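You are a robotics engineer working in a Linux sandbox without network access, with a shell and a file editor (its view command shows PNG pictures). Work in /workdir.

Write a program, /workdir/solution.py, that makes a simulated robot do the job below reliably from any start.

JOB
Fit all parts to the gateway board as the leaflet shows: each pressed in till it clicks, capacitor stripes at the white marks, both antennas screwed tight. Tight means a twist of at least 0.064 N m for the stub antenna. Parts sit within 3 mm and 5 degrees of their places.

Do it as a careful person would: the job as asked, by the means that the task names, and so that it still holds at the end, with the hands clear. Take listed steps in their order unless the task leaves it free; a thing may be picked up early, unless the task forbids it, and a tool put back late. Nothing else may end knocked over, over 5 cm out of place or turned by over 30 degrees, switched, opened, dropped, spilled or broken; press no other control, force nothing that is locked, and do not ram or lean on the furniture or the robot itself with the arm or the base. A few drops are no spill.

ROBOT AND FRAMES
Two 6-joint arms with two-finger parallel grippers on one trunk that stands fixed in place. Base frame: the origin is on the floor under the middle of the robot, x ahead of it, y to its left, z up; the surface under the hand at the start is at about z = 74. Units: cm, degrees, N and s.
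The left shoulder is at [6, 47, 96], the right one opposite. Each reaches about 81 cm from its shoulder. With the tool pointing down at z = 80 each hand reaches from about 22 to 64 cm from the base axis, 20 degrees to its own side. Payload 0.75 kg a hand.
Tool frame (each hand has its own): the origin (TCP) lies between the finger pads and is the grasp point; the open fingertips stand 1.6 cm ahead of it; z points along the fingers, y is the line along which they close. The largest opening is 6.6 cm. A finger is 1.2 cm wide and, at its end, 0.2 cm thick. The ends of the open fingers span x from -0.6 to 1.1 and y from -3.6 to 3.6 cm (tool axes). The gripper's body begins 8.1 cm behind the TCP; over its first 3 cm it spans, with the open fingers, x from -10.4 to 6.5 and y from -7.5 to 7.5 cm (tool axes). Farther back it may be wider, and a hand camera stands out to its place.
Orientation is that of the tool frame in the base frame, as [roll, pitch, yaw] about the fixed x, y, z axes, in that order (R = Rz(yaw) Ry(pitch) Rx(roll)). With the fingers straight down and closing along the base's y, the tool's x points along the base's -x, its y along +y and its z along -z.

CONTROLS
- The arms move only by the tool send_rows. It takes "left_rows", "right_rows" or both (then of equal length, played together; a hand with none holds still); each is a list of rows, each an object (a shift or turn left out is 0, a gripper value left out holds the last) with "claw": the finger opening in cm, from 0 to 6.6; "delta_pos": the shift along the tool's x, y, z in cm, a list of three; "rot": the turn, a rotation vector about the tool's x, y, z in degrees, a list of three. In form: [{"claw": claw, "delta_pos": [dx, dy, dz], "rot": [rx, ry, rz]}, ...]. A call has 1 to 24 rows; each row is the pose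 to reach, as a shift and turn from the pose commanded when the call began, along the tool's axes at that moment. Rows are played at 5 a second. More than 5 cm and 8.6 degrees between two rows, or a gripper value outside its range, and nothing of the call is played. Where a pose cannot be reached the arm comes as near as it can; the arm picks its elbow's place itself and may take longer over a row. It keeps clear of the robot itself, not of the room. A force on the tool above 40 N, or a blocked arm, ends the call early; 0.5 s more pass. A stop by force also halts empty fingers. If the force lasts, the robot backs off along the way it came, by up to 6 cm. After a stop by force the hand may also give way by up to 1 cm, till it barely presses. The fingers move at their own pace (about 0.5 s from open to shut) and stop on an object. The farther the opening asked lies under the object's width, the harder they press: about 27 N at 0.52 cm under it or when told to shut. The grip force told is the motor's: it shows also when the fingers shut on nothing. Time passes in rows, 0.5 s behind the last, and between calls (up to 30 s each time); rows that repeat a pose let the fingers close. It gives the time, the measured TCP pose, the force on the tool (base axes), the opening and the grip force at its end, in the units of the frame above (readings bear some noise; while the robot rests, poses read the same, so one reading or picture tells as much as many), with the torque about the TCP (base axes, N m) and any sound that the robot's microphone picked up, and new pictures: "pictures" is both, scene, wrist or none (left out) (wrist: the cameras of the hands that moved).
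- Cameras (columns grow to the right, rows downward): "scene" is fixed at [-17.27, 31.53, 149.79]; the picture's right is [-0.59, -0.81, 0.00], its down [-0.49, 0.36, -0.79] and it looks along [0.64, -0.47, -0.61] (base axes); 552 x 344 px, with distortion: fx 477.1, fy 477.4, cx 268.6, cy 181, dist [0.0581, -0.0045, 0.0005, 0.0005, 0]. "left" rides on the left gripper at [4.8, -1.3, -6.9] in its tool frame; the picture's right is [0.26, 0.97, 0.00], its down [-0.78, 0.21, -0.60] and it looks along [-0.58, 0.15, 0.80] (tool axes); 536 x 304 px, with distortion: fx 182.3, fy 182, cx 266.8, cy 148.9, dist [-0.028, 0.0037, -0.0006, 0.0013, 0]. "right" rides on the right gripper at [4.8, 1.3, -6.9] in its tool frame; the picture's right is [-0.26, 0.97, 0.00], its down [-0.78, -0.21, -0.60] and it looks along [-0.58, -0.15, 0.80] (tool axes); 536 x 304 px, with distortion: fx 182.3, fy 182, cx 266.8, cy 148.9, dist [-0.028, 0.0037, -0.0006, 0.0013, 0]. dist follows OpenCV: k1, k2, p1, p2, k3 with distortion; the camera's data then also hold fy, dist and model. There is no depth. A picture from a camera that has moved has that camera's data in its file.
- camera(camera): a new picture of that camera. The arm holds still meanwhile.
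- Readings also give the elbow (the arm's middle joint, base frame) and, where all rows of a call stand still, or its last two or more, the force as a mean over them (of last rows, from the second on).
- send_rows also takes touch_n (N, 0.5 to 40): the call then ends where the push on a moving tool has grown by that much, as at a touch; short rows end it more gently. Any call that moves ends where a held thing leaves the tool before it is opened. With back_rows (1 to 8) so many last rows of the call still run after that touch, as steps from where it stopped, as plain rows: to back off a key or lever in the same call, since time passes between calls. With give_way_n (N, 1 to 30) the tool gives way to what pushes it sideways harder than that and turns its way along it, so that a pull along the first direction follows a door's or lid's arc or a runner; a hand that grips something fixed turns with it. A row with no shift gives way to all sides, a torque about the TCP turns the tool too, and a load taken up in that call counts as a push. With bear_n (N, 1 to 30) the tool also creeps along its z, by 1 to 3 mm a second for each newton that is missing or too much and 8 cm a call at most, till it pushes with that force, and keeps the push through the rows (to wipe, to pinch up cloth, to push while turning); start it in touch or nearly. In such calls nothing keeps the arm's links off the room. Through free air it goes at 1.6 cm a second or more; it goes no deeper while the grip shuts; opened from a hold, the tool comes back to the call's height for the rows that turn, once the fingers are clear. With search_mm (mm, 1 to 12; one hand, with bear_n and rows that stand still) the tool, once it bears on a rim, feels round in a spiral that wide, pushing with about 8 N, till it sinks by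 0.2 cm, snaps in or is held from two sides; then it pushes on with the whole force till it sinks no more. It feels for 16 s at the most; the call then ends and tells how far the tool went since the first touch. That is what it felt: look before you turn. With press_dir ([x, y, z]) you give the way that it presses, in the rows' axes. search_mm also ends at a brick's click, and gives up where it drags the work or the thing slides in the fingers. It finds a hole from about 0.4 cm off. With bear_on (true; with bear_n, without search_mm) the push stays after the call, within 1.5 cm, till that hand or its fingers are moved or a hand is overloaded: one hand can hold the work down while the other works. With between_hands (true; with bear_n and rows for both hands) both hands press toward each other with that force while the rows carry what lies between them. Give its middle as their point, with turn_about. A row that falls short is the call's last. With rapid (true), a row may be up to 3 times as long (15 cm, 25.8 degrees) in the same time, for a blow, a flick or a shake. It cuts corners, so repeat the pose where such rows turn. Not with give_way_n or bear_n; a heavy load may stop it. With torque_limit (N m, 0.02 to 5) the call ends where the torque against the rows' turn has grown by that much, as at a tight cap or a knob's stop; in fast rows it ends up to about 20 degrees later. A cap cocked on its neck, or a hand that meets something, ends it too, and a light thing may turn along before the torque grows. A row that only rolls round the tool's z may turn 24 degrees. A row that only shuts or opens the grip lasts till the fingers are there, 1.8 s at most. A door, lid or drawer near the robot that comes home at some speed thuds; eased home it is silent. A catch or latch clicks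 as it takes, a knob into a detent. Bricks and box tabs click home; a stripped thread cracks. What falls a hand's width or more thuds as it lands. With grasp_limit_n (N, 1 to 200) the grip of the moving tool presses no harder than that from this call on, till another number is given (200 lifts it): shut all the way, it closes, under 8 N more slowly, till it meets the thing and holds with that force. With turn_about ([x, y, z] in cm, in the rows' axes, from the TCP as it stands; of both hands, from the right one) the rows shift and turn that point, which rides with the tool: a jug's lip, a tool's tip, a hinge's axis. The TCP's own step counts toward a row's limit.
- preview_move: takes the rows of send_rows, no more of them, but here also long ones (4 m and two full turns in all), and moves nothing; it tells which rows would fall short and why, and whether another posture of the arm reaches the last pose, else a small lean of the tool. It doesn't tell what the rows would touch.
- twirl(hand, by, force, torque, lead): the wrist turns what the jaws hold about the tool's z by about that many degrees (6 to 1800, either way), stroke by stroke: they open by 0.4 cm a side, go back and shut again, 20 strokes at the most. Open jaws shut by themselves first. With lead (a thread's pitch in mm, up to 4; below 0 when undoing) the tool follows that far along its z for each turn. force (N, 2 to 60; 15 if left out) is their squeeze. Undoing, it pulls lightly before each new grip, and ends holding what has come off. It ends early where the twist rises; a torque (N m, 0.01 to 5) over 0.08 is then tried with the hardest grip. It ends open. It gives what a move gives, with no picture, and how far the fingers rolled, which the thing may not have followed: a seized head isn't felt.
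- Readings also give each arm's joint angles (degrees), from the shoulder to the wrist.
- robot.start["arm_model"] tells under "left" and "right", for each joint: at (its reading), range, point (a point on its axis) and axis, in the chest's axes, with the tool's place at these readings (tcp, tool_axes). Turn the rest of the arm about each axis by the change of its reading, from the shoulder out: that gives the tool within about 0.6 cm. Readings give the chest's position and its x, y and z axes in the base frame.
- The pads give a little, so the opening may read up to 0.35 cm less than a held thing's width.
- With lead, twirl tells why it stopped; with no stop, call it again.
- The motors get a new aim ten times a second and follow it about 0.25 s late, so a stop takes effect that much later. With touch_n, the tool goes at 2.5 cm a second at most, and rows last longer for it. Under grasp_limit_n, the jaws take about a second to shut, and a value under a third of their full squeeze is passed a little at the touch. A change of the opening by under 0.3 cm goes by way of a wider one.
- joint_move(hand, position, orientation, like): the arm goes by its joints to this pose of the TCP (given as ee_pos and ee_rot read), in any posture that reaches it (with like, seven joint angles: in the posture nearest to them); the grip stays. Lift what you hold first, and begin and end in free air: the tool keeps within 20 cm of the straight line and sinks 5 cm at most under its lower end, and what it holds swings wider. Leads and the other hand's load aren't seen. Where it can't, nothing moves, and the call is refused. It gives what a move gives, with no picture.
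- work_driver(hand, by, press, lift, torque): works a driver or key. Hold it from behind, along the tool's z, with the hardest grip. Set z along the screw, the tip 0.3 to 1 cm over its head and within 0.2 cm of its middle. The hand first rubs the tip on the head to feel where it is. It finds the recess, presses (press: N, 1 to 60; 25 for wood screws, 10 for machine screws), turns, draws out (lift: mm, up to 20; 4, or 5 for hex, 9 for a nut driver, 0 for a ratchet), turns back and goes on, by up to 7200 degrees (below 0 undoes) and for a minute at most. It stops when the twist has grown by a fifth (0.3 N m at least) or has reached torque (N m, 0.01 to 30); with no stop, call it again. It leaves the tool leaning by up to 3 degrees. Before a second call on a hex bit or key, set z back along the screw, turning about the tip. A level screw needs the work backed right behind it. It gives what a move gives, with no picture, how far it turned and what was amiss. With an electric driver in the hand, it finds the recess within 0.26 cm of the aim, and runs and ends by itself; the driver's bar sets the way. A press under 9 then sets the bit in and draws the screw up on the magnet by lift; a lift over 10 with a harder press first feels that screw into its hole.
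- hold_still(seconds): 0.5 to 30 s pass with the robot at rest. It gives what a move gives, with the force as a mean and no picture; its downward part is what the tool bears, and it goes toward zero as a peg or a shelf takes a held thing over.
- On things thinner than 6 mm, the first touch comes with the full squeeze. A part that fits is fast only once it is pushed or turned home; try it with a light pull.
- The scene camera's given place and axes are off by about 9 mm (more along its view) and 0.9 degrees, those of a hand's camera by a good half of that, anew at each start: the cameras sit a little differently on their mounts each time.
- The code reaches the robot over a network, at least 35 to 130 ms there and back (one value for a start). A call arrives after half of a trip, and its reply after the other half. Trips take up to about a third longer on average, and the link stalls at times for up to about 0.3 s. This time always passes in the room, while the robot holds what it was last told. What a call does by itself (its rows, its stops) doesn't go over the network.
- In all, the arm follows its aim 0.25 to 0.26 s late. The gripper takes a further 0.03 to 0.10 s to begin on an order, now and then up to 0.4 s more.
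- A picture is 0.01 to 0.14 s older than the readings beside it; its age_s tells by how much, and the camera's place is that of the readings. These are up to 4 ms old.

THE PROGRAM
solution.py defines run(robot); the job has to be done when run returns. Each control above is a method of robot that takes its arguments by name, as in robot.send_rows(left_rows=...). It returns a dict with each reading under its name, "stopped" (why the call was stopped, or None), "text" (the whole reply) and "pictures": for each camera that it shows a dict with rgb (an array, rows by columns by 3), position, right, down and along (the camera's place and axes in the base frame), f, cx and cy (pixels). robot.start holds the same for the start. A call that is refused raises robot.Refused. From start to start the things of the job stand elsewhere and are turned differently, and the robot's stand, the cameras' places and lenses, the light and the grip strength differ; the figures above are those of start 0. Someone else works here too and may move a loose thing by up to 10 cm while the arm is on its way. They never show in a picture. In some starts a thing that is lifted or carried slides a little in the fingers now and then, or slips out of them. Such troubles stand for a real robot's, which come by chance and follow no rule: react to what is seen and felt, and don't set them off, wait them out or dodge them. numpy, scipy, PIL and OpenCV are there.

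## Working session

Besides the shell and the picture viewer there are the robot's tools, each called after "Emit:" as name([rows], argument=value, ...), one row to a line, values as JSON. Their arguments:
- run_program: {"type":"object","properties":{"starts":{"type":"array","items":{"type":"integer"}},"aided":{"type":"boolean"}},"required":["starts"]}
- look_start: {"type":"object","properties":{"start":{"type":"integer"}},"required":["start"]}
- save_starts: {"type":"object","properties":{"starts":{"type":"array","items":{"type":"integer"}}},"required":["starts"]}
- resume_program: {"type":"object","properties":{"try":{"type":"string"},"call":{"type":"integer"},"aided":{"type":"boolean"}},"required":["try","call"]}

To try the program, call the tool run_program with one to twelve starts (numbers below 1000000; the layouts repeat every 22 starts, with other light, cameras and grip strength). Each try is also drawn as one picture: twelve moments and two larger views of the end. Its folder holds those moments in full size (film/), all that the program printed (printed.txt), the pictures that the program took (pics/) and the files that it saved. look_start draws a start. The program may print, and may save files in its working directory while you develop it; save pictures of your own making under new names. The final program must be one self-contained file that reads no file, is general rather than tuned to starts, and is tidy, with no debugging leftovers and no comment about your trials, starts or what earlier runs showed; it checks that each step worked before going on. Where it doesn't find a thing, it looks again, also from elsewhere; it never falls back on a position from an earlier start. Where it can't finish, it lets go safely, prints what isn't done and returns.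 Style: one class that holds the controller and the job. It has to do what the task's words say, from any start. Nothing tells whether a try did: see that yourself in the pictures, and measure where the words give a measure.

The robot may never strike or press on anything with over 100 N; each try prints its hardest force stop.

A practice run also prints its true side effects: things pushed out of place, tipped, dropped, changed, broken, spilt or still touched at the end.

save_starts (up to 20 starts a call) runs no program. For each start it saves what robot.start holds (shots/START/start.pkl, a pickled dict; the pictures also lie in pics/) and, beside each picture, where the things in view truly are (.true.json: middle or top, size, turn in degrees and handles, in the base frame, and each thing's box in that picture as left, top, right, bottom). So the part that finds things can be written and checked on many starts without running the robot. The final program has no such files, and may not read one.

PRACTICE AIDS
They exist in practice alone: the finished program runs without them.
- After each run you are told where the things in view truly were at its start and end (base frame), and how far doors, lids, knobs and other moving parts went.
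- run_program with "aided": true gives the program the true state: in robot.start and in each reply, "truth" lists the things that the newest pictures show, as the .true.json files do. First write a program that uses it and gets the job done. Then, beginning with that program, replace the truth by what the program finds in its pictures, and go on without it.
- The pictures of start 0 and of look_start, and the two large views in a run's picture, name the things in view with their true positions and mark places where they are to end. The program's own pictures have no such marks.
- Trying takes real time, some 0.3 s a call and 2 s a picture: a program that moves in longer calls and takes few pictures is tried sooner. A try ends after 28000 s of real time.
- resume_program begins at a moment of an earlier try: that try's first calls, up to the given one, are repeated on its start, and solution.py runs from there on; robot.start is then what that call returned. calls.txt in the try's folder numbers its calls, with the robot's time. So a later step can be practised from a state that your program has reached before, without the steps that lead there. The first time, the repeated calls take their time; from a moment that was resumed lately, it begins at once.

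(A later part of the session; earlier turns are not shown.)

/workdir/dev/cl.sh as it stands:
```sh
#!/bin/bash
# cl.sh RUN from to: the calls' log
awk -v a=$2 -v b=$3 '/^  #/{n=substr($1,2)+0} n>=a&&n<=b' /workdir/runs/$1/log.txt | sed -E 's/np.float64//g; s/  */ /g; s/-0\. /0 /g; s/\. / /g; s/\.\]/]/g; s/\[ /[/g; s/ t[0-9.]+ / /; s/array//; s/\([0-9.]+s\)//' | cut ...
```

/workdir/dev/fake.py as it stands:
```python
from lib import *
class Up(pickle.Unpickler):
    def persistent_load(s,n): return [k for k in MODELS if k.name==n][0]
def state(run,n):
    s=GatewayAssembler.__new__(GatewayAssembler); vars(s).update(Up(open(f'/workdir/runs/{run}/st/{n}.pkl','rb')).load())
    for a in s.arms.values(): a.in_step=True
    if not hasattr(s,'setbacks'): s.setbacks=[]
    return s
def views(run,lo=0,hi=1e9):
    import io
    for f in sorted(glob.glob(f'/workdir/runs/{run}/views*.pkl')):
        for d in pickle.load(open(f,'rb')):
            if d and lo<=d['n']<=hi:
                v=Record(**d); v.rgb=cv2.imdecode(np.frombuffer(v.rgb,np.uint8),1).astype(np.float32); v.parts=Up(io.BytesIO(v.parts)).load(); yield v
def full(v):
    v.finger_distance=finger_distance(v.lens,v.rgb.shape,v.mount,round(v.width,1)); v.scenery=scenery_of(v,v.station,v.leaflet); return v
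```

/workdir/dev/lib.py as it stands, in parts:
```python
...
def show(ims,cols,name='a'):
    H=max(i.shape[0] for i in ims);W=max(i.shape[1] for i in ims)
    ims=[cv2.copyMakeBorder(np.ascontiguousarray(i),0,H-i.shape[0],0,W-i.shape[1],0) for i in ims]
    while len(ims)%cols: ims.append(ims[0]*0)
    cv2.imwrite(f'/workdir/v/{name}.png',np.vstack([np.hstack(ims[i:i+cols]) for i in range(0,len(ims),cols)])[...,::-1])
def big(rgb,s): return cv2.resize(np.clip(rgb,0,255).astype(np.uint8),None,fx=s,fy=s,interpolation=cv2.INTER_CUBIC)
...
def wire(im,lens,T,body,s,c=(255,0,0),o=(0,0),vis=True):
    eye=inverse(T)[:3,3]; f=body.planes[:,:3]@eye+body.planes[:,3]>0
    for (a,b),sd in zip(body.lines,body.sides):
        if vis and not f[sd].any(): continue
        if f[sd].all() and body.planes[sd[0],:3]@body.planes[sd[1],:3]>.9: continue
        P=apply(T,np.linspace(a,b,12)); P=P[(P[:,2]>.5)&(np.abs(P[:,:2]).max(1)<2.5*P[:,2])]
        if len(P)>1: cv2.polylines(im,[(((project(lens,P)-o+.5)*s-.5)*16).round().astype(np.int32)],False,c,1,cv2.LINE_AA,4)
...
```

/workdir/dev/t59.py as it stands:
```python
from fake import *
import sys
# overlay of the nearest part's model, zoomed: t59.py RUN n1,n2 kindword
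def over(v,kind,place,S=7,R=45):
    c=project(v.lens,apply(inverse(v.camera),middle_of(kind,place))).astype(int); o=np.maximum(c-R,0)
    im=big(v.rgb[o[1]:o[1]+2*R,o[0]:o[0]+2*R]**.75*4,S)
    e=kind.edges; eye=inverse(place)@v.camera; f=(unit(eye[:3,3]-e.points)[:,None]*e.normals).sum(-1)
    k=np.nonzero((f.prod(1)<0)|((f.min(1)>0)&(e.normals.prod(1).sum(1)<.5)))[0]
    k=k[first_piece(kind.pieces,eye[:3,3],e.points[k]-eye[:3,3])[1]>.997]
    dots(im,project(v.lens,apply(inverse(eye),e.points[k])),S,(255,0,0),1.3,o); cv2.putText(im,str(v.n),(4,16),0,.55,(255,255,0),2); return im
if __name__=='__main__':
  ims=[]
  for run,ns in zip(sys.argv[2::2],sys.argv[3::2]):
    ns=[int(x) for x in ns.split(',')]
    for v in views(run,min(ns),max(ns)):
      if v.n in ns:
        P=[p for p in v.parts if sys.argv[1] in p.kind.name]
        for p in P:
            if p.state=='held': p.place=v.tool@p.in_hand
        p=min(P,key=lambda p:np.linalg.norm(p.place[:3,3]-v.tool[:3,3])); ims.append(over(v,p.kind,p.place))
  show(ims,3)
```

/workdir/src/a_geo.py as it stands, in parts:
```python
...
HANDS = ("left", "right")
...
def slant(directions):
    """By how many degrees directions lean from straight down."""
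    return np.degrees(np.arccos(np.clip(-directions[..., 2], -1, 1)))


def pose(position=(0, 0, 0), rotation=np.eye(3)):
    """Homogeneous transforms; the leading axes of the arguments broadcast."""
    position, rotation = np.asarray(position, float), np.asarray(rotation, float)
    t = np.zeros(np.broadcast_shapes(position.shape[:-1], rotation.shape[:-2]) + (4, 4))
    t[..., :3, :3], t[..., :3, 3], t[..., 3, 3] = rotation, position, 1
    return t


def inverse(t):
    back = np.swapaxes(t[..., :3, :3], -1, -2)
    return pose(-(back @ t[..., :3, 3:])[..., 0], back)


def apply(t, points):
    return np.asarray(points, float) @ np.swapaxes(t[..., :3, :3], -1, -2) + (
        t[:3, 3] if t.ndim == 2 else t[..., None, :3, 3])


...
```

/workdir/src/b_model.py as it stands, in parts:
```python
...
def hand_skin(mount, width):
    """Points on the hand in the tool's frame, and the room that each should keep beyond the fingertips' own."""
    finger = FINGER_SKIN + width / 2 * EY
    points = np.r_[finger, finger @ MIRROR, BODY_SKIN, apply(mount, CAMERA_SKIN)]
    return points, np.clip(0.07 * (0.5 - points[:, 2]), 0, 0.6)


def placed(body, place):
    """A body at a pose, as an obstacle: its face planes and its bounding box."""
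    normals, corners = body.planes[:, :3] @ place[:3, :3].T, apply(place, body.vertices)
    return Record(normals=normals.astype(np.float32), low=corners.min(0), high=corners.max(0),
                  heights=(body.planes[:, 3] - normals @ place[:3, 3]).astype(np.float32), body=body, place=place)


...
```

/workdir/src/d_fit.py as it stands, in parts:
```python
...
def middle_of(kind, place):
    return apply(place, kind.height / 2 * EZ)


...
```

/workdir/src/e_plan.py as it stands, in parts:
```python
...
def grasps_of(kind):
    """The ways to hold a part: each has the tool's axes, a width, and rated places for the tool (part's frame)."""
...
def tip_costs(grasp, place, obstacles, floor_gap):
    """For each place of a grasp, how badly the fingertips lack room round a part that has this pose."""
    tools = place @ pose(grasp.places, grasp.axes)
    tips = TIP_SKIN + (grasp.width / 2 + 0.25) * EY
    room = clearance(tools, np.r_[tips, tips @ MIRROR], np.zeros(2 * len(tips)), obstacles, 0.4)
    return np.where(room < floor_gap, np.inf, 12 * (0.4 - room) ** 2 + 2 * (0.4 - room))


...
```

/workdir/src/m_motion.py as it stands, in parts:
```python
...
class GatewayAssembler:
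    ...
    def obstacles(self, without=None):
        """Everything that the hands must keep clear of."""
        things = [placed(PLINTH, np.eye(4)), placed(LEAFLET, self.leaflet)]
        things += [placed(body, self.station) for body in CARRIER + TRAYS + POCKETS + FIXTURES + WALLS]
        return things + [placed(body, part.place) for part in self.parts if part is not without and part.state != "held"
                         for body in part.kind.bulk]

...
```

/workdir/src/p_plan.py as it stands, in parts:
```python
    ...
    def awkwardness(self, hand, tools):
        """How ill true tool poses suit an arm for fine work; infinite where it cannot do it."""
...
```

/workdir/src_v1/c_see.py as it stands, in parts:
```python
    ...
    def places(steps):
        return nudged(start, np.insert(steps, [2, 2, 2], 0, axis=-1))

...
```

View /workdir/v/a.png

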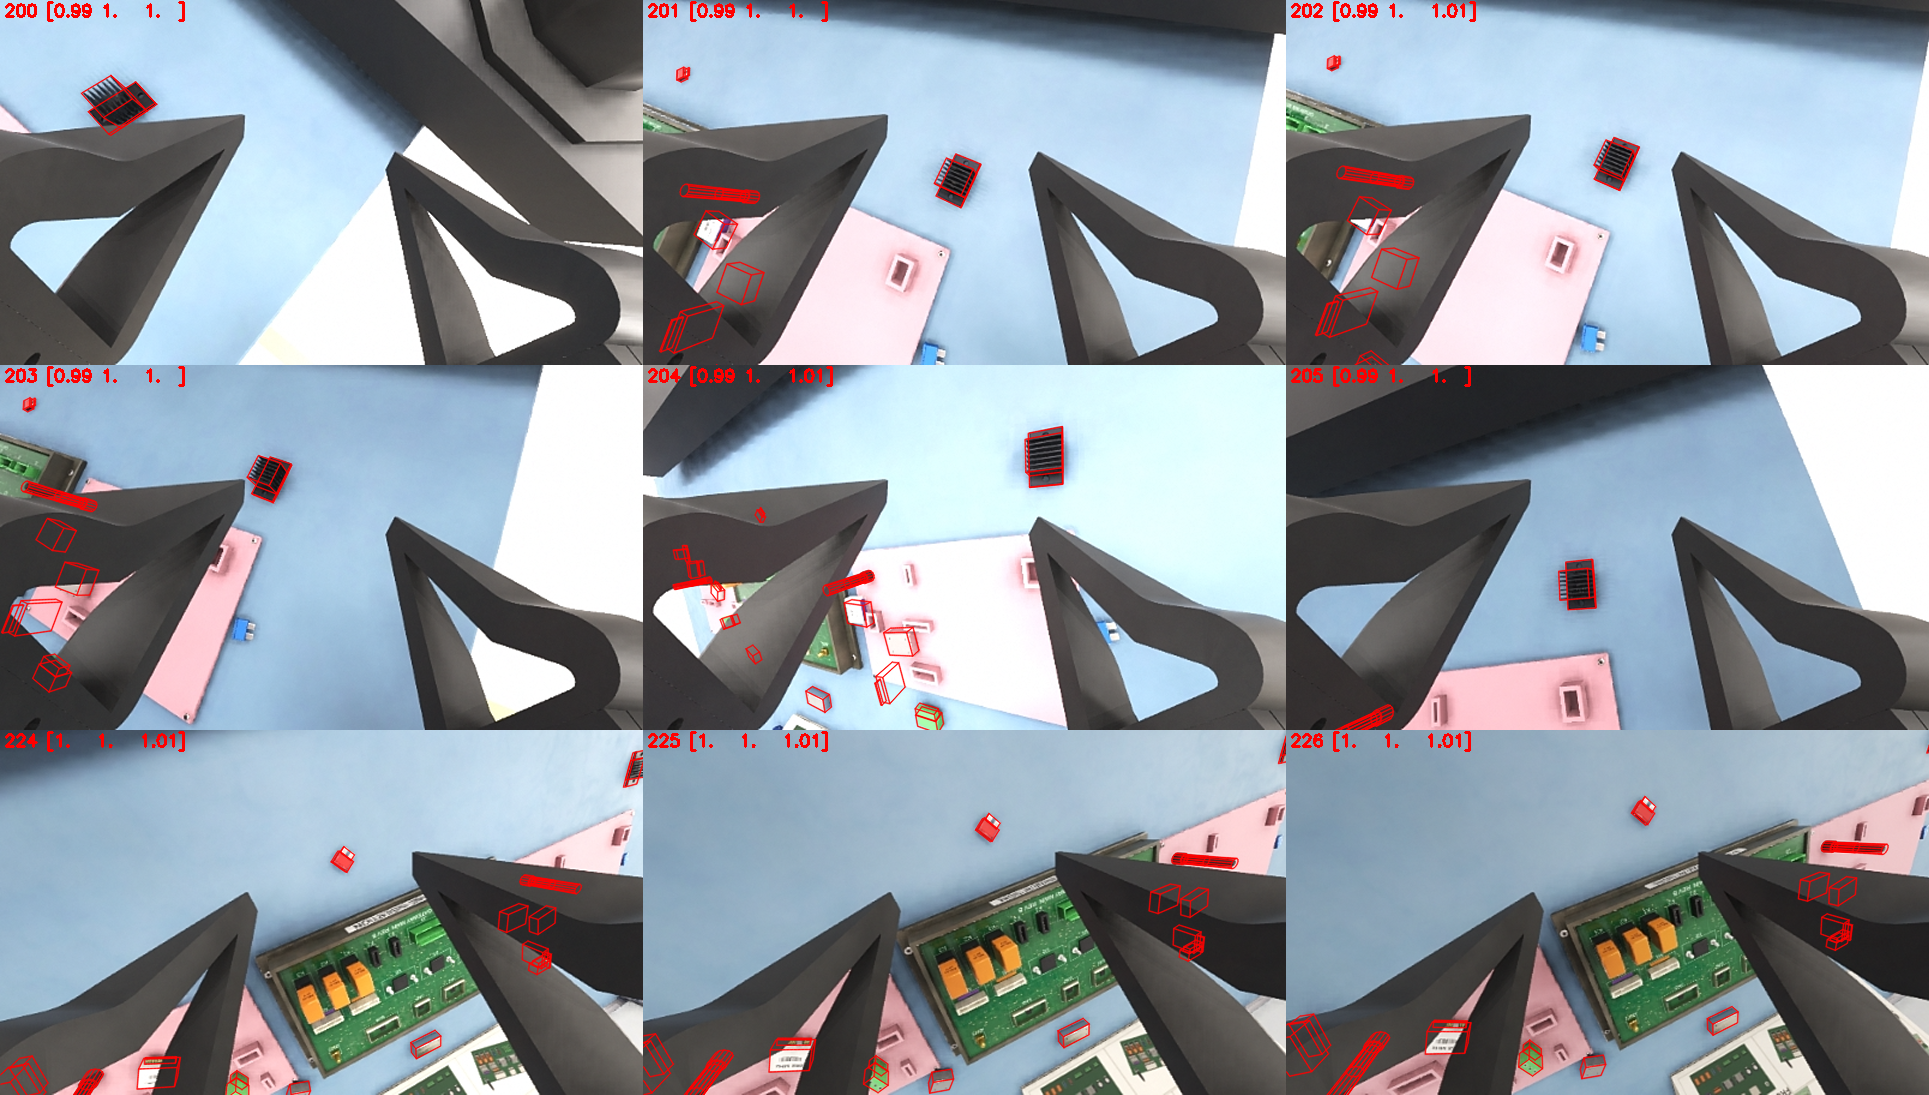

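```bash
cd /workdir/dev; cat > t62.py <<'E'
from fake import *
from t59 import over
def why(s,p):
    kind=p.kind; G=grasps_of(kind); obs=s.obstacles(p); out=[]
    for g,gr in enumerate(G):
        T=p.place@pose(gr.places[gr.cost.argmin()],gr.axes); lean=slant(T[:3,2]); cant=np.degrees(np.arcsin(abs(T[2,1])))
        if lean>85: continue
        aw=[s.awkwardness(h,T[None])[0] for h in HANDS]
        if min(aw)==np.inf: continue
        h=HANDS[np.argmin(aw)]
        tc=gr.cost+tip_costs(gr,p.place,obs+[placed(b,p.place) for b in kind.bulk[1:]],.02); T=p.place@pose(gr.places[tc.argmin()],gr.axes)
        pts,m=hand_skin(s.arms[h].mount,gr.width+.5); P=apply(T,pts); d=np.array([(P@o.normals.T+o.heights).max(1)-m for o in obs]+[P[:,2]-74-m]); o,i=np.unravel_index(d.argmin(),d.shape)
        out.append(f"{h[0]} lean{lean:.0f} cant{cant:.0f} aw{min(aw):.0f} tip{tc.min():.1f} cl{d.min():.2f} ob{o}/{len(obs)} at{pts[i].round(1)}")
    print(kind.name,middle_of(kind,p.place),apply(inverse(s.station),middle_of(kind,p.place)),'leaflet',s.leaflet[:3,3],len(out)); print('\n'.join(out[::max(1,len(out)//14)]))
if __name__=='__main__':
  ims=[]
  for run,n,name in (('018_start0',52,'blue'),('018_start0',274,'4-way'),('018_start3',130,'capac')):
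    s=state(run,n); p=[p for p in s.parts if name in p.kind.name and p.examined][0]; why(s,p)
    for v in views(run,n-1,n):
        im=big(v.rgb,1.2); ims.append(im)
        for b in p.kind.bulk: wire(im,v.lens,inverse(v.camera)@p.place,b,1.2)
  show(ims,3)
E
python t62.py
```

```text
Traceback (most recent call last):
  File "/workdir/dev/t62.py", line 18, in <module>
    s=state(run,n); p=[p for p in s.parts if name in p.kind.name and p.examined][0]; why(s,p)
                      ~~~~~~~~~~~~~~~~~~~~~~~~~~~~~~~~~~~~~~~~~~~~~~~~~~~~~~~~~~^^^
IndexError: list index out of range
```

View /workdir/v/a.png

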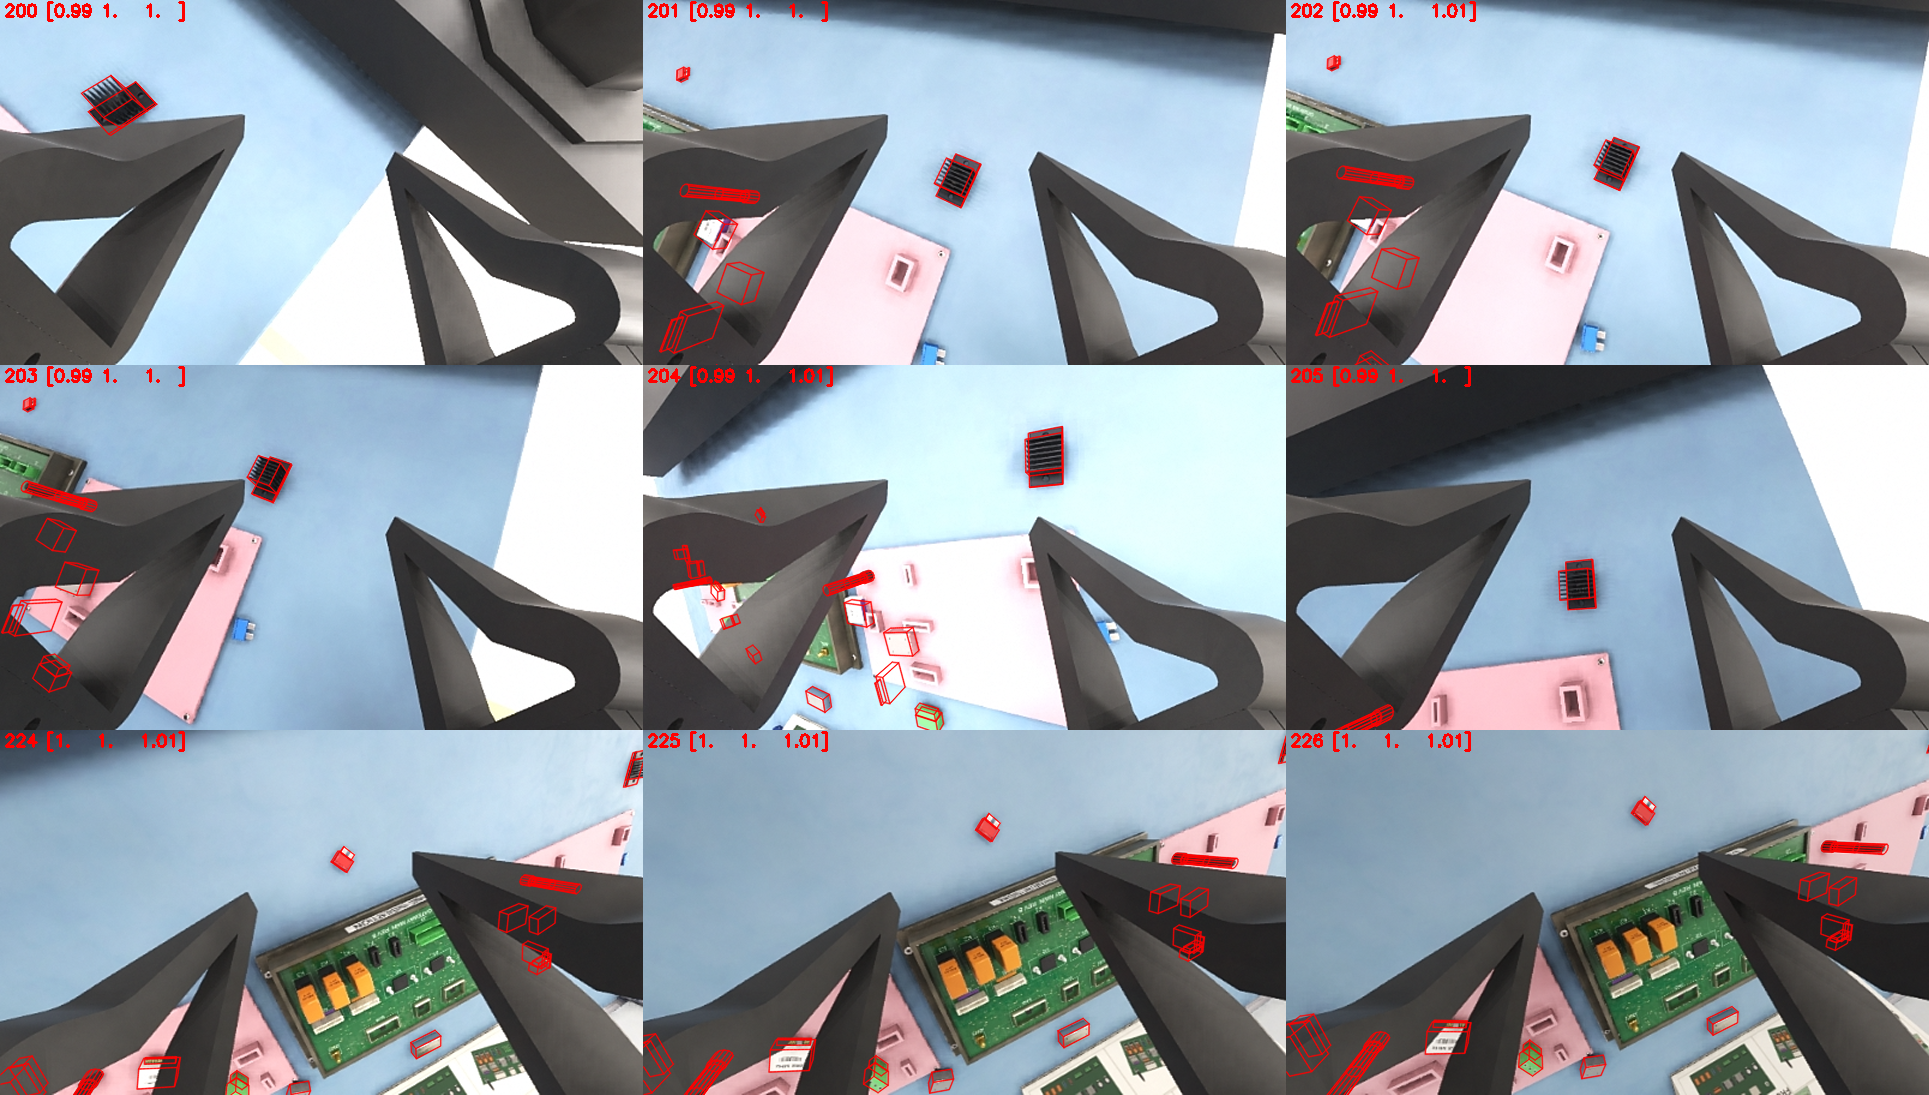

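```bash
cd /workdir/dev; sed -i 's/if name in p.kind.name and p.examined\]\[0\]; why/if name in p.kind.name and p.state=="loose"]; p=min(p,key=lambda p:np.linalg.norm(p.place[:3,3]-s.tool("right")[:3,3])); why/' t62.py; python t62.py
```

```text
blue fuse [57.482 -8.923 74.765] [ 4.562 16.726 -1.835] leaflet [ 74.403 -18.079  74.   ] 14
r lean82 cant62 aw29 tipinf cl-5.49 ob72/72 at[ 2.2 -7.5 -8.1]
r lean78 cant62 aw27 tipinf cl-4.79 ob72/72 at[ 2.2 -7.5 -8.1]
r lean74 cant62 aw27 tipinf cl-4.12 ob72/72 at[ 2.2 -7.5 -8.1]
r lean70 cant62 aw26 tipinf cl-3.44 ob72/72 at[ 2.2 -7.5 -8.1]
r lean67 cant62 aw26 tipinf cl-2.84 ob72/72 at[ 2.2 -7.5 -8.1]
r lean64 cant62 aw26 tipinf cl-2.34 ob72/72 at[ 2.2 -7.5 -8.1]
r lean63 cant62 aw28 tipinf cl-1.96 ob72/72 at[ 2.2 -7.5 -8.1]
r lean63 cant62 aw27 tipinf cl-3.03 ob72/72 at[-2.2  7.5 -8.1]
r lean64 cant62 aw26 tipinf cl-3.46 ob72/72 at[-2.2  7.5 -8.1]
r lean67 cant62 aw26 tipinf cl-3.99 ob72/72 at[-2.2  7.5 -8.1]
r lean70 cant62 aw26 tipinf cl-4.63 ob72/72 at[-2.2  7.5 -8.1]
r lean74 cant62 aw27 tipinf cl-5.33 ob72/72 at[-2.2  7.5 -8.1]
r lean78 cant62 aw27 tipinf cl-6.08 ob72/72 at[-2.2  7.5 -8.1]
r lean82 cant62 aw29 tipinf cl-6.85 ob72/72 at[-2.2  7.5 -8.1]
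4-way plug [ 68.698 -17.279  75.26 ] [15.854  8.474 -1.34 ] leaflet [ 74.403 -18.079  74.   ] 4
r lean50 cant0 aw9 tip0.5 cl-1.76 ob2/74 at[-10.9  -0.8 -10.8]
r lean60 cant0 aw10 tip0.1 cl-2.67 ob74/74 at[-10.4   2.3  -9.6]
r lean60 cant0 aw10 tip0.5 cl-1.76 ob2/74 at[ 5.7  0.8 -6.6]
r lean50 cant0 aw9 tip0.3 cl-0.37 ob35/74 at[ 6.8  1.1 -8.1]
capacitor [ 79.522 -38.494  75.168] [ 31.786 -17.991  -1.432] leaflet [72.839 -8.084 74.   ] 0
```

View /workdir/v/a.png

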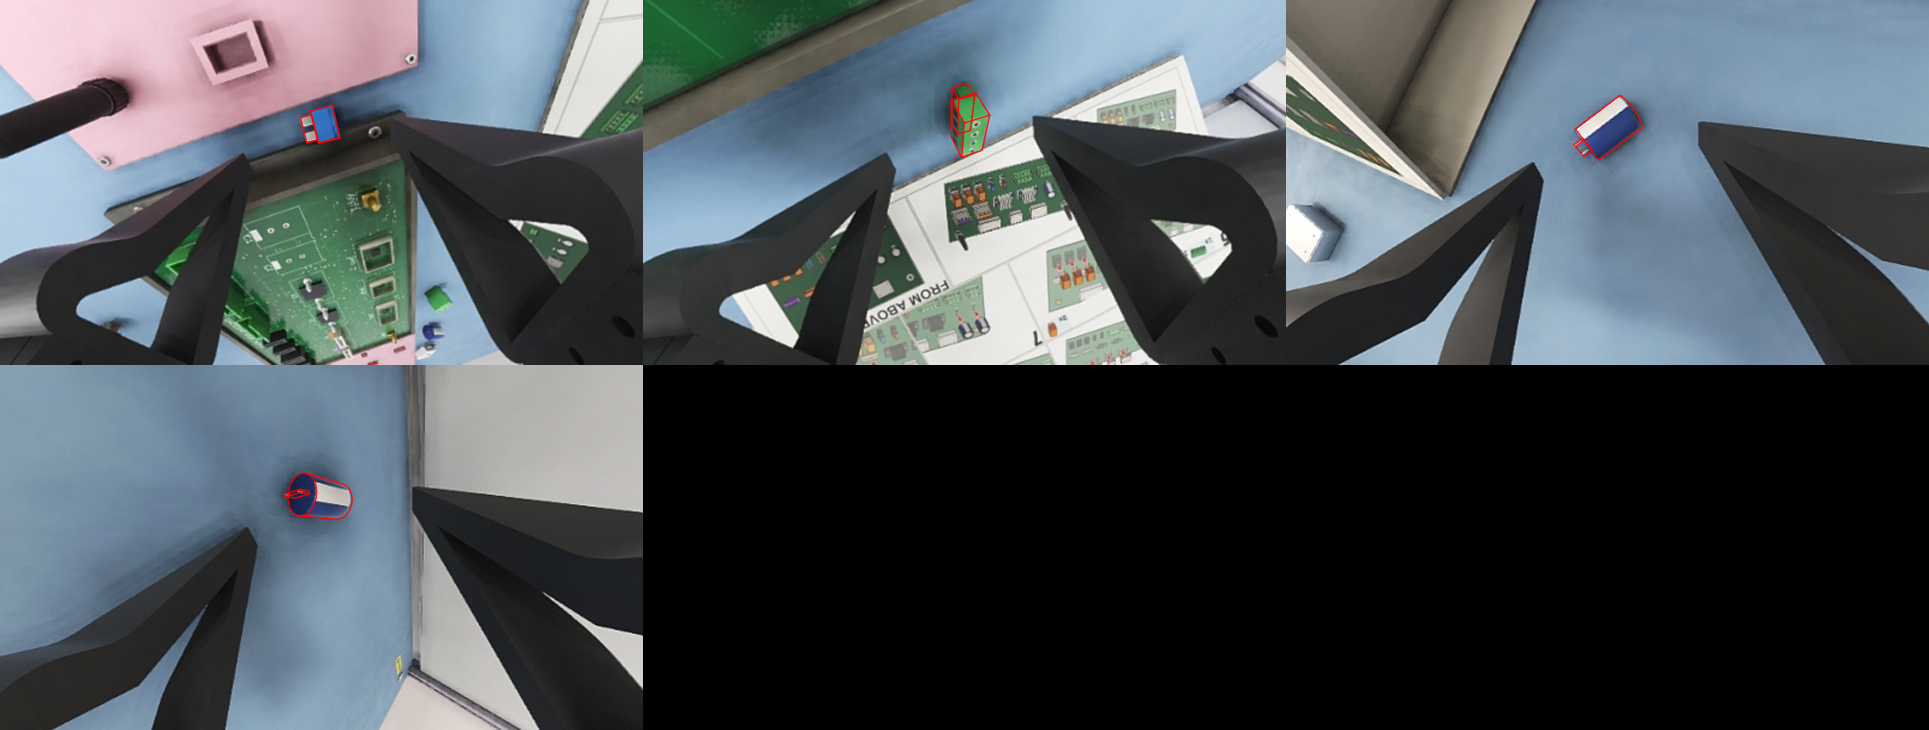

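```bash
cd /workdir; for r in 018_start0 018_start2 018_start3 018_start4; do grep -B1 -A3 'heard' runs/$r/log.txt | grep -E 'heard|^PRESS' | sed -E 's/  */ /g; s/ t[0-9.]+ / /; s/rv \[[^]]*\]//; s/off.*//' | cut -c1-120 | paste - - ; done; dev/cl.sh 018_start2 290 303 130; dev/cl.sh 018_start3 156 166 130
```

```text
 #112 bear/press_home r* [-5.56 -1.6 0.14]  F [ 3. 4. 13.] w 1.81 27.4 heard: snap	PRESS_HOME red fuse True 
 #230 bear/press_home r* [-6.01 11.67 0.23]  F [ 2. 3. 11.] w 1.24 22.7 heard: snap	PRESS_HOME 3-way plug True 
 #267 bear/press_home r* [-6.04 2.71 -0.03]  F [ 4. 1. 17.] w 3.68 24.1 heard: snap	PRESS_HOME 5-way plug True 
 #407 bear/press_home r* [-5.62 -7.08 0.16]  F [ 5. 2. 13.] w 2.24 23.7 heard: snap	PRESS_HOME relay True 
 #68 bear/press_home r* [-6.04 11.54 -0.1 ]  F [ 7. 5. 15.] w 2.17 28.8 heard: snap	PRESS_HOME 3-way plug True 
 #148 bear/press_home r* [-6.07 2.66 0.16]  F [ 8. 4. 16.] w 3.69 29.9 heard: snap	PRESS_HOME 5-way plug True 
 #172 bear/press_home r* [-5.97 7.43 -0.1 ]  F [ 5. 4. 16.] w 2.94 31.0 heard: snap	PRESS_HOME 4-way plug True 
 #211 bear/press_home r* [-5.64 -6.95 0.14]  F [ 3. 0. 17.] w 2.29 28.3 heard: snap	PRESS_HOME relay True 
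 #235 bear/press_home r* [-5.62 -9.7 0.24]  F [-2. -1. 13.] w 2.25 29.2 heard: snap	PRESS_HOME relay True 
 #276 bear/press_home r* [ -5.59 -12.27 0.11]  F [ 3. -0. 13.] w 2.25 28.4 heard: snap	PRESS_HOME relay True 
 #64 bear/press_home r* [-5.58 -6.97 0.09]  F [ 4. 2. 21.] w 2.26 28.0 heard: snap	PRESS_HOME relay True 
 #85 bear/press_home r* [-5.57 -9.54 0.07]  F [ 0. 0. 18.] w 2.23 27.8 heard: snap	PRESS_HOME relay True 
 #123 bear/press_home r* [ -5.54 -12.26 0.19]  F [ 4. 2. 12.] w 2.25 28.3 heard: snap	PRESS_HOME relay True 
 #174 bear/press_home r* [ 0.1 11.98 -0.98]  F [ 0. 0. 12.] w 2.03 29.8 heard: snap	PRESS_HOME capacitor True 
 #236 bear/press_home r* [ 0.09 11.74 -1.09]  F [ 7. 9. 24.] w 2.06 26.5 heard: snap	PRESS_HOME capacitor True 
 #272 rest/look_from r* [-27.5 4.79 8.34]  F [ 1. 1. -1.] w 6.62 0.0 heard: thud	
 #290 lift/pick r* [9.97 -29.93 1.75] rv [-31.8 -112.9 115.4] F [11 -6 -7] w 2.05 27.3 
REFIT ((0.64), (0.71), ([-0.02, 0.04, -0.15, -1.32, 0.68, -0.2 ])) taken
 #291 travel/go_over r* [8.2 -7.06 6.42] rv [9.3 61.5 -76.2] F [11 -2 -5] w 2.05 26.9 
 #292 travel/go_over r* [0.05 12.06 1.15] rv [-0.3 -0.4 0.1] F [1 0 4] w 2.05 27.3 
REFIT ((0.64), (0.68), ([0.01, 0.07, -0.03, 0.78, 0.16, 0 ])) 
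SIGHT_SOCKET seat [0.04 11.93 -0.5 ] fix [0.04 0.03 0 -0.01 -0.13 -0.1 ] part-seat [0.01 0.12 1.65 -0.29 -0.28 0.25] 
 #293 creep/insert r* [0.01 11.87 0.35] rv [-0.4 -0.1 0.1] F [-5 -1 5] w 2.05 26.9 
REFIT ((0.52), (0.55), ([0.02, 0.07, -0.03, 0.97, 0.07, 0 ])) 
SIGHT_SOCKET seat [0.01 11.94 -0.51] fix [0.01 0.04 -0.01 -0.16 -0.07 -0.08] part-seat [0 -0.07 0.86 -0.24 -0.05 0.2 ] 
 #294 creep/line_up r* [0.02 11.86 0.33] rv [-0.4 0 0.1] F [-4 -2 -1] w 2.05 27.4 
 #295 creep/line_up r* [0.03 11.86 0.34] rv [-0.4 0 0 ] F [-4 -1 -2] w 2.05 27.4 
 #296 creep/feel_in r* [0.25 12 -0.09] rv [0 -0.3 -0.2] F [-9 -3 10] w 2.05 27.0 
 #297 bear/feel_in r* [0.23 12 -0.09] rv [0.1 0.2 -0.6] F [-3 0 10] w 2.05 27.5 
 #298 bear/feel_in r* [0.17 11.98 -0.09] rv [0 1 -1] F [-2 -2 10] w 2.05 27.3 
 #299 bear/feel_in r* [0.05 12.06 -0.09] rv [0 1.4 -1.1] F [-1 0 10] w 2.05 26.9 
 #300 bear/feel_in r* [0.07 12.05 -0.09] rv [0 1.6 -1.6] F [1 1 14] w 2.05 27.1 
 #301 bear/feel_in r* [0.16 12.1 -0.1 ] rv [0 1.6 -2 ] F [-1 -1 11] w 2.05 27.0 
FEEL_IN capacitor False off [0.15 0.16 0.41 0.12 1.68 -1.94] depth 0.55 
 #302 rest/insert r* [0.2 12.1 -0.09] rv [-0.1 1.8 -2.2] F [2 0 0] w 2.05 27.9 
 #303 lift/insert r* [0.31 12 1.13] rv [-0.4 1.7 -2.4] F [5 2 -6] w 2.05 27.4 
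REFIT ((0.59), (0.64), ([0.02, 0.1 , -0.04, 1.35, -0.04, -0.03])) 
SIGHT_SOCKET seat [0.02 11.92 -0.53] fix [0.02 0.02 -0.03 -0.01 -0.04 0.03] part-seat [0.29 0.08 1.66 -0.41 1.74 -2.39] 
 #156 creep/insert r* [0.09 12.02 0.46] rv [0.2 0.4 0.1] F [-3 -5 4] w 2.03 29.6 
REFIT ((0.45), (0.45), ([0.01, 0 , 0 , 0.02, 0.04, 0.07])) 
SIGHT_SOCKET seat [0 11.97 -0.55] fix [0 0.07 -0.05 -0.06 0.11 -0.06] part-seat [0.09 0.05 1.01 0.28 0.28 0.19] 
 #157 creep/line_up r* [0.05 12 0.47] rv [0.2 0.6 0 ] F [-2 -2 1] w 2.03 29.8 
 #158 creep/feel_in r* [0.18 11.93 -0.42] rv [0.4 0.4 -0.1] F [-6 -10 5] w 2.03 29.3 
FEEL_IN capacitor True off [0.18 -0.04 0.14 0.44 0.26 0 ] depth 0.55 
 #159 creep/press_home r* [0.26 12.03 -0.41] rv [0.4 0.2 0 ] F [-7 -12 5] w 2.03 30.2 
 #160 bear/press_home r* [0.29 12.05 -0.44] rv [0.1 -0.1 0.2] F [-2 -2 10] w 2.03 29.8 
 #161 bear/press_home r* [0.33 12.06 -0.45] rv [-0.2 -0.3 0.5] F [-2 -3 16] w 2.03 30.7 
 #162 bear/press_home r* [0.34 12.06 -0.46] rv [-0.9 -0.7 0.8] F [-5 -6 21] w 2.03 30.0 
 #163 bear/press_home r* [0.37 12.06 -0.48] rv [-1.4 -1.1 1.2] F [2 5 24] w 2.03 30.2 
 #164 bear/press_home r* [0.38 12.06 -0.49] rv [-2.1 -1.4 1.7] F [-3 -2 29] w 2.03 29.9 
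 #165 bear/press_home r* [0.44 12.05 -0.57] rv [-2.7 -1.9 2.3] F [0 1 32] w 2.03 29.4 
 #166 rest/press_home r* [0.52 12.07 -0.47] rv [-2.9 -2.2 2.7] F [2 5 1] w 2.03 30.1 
PRESS_HOME capacitor False off [0.52 0.09 0.08 -2.82 -2.33 2.79] 
```

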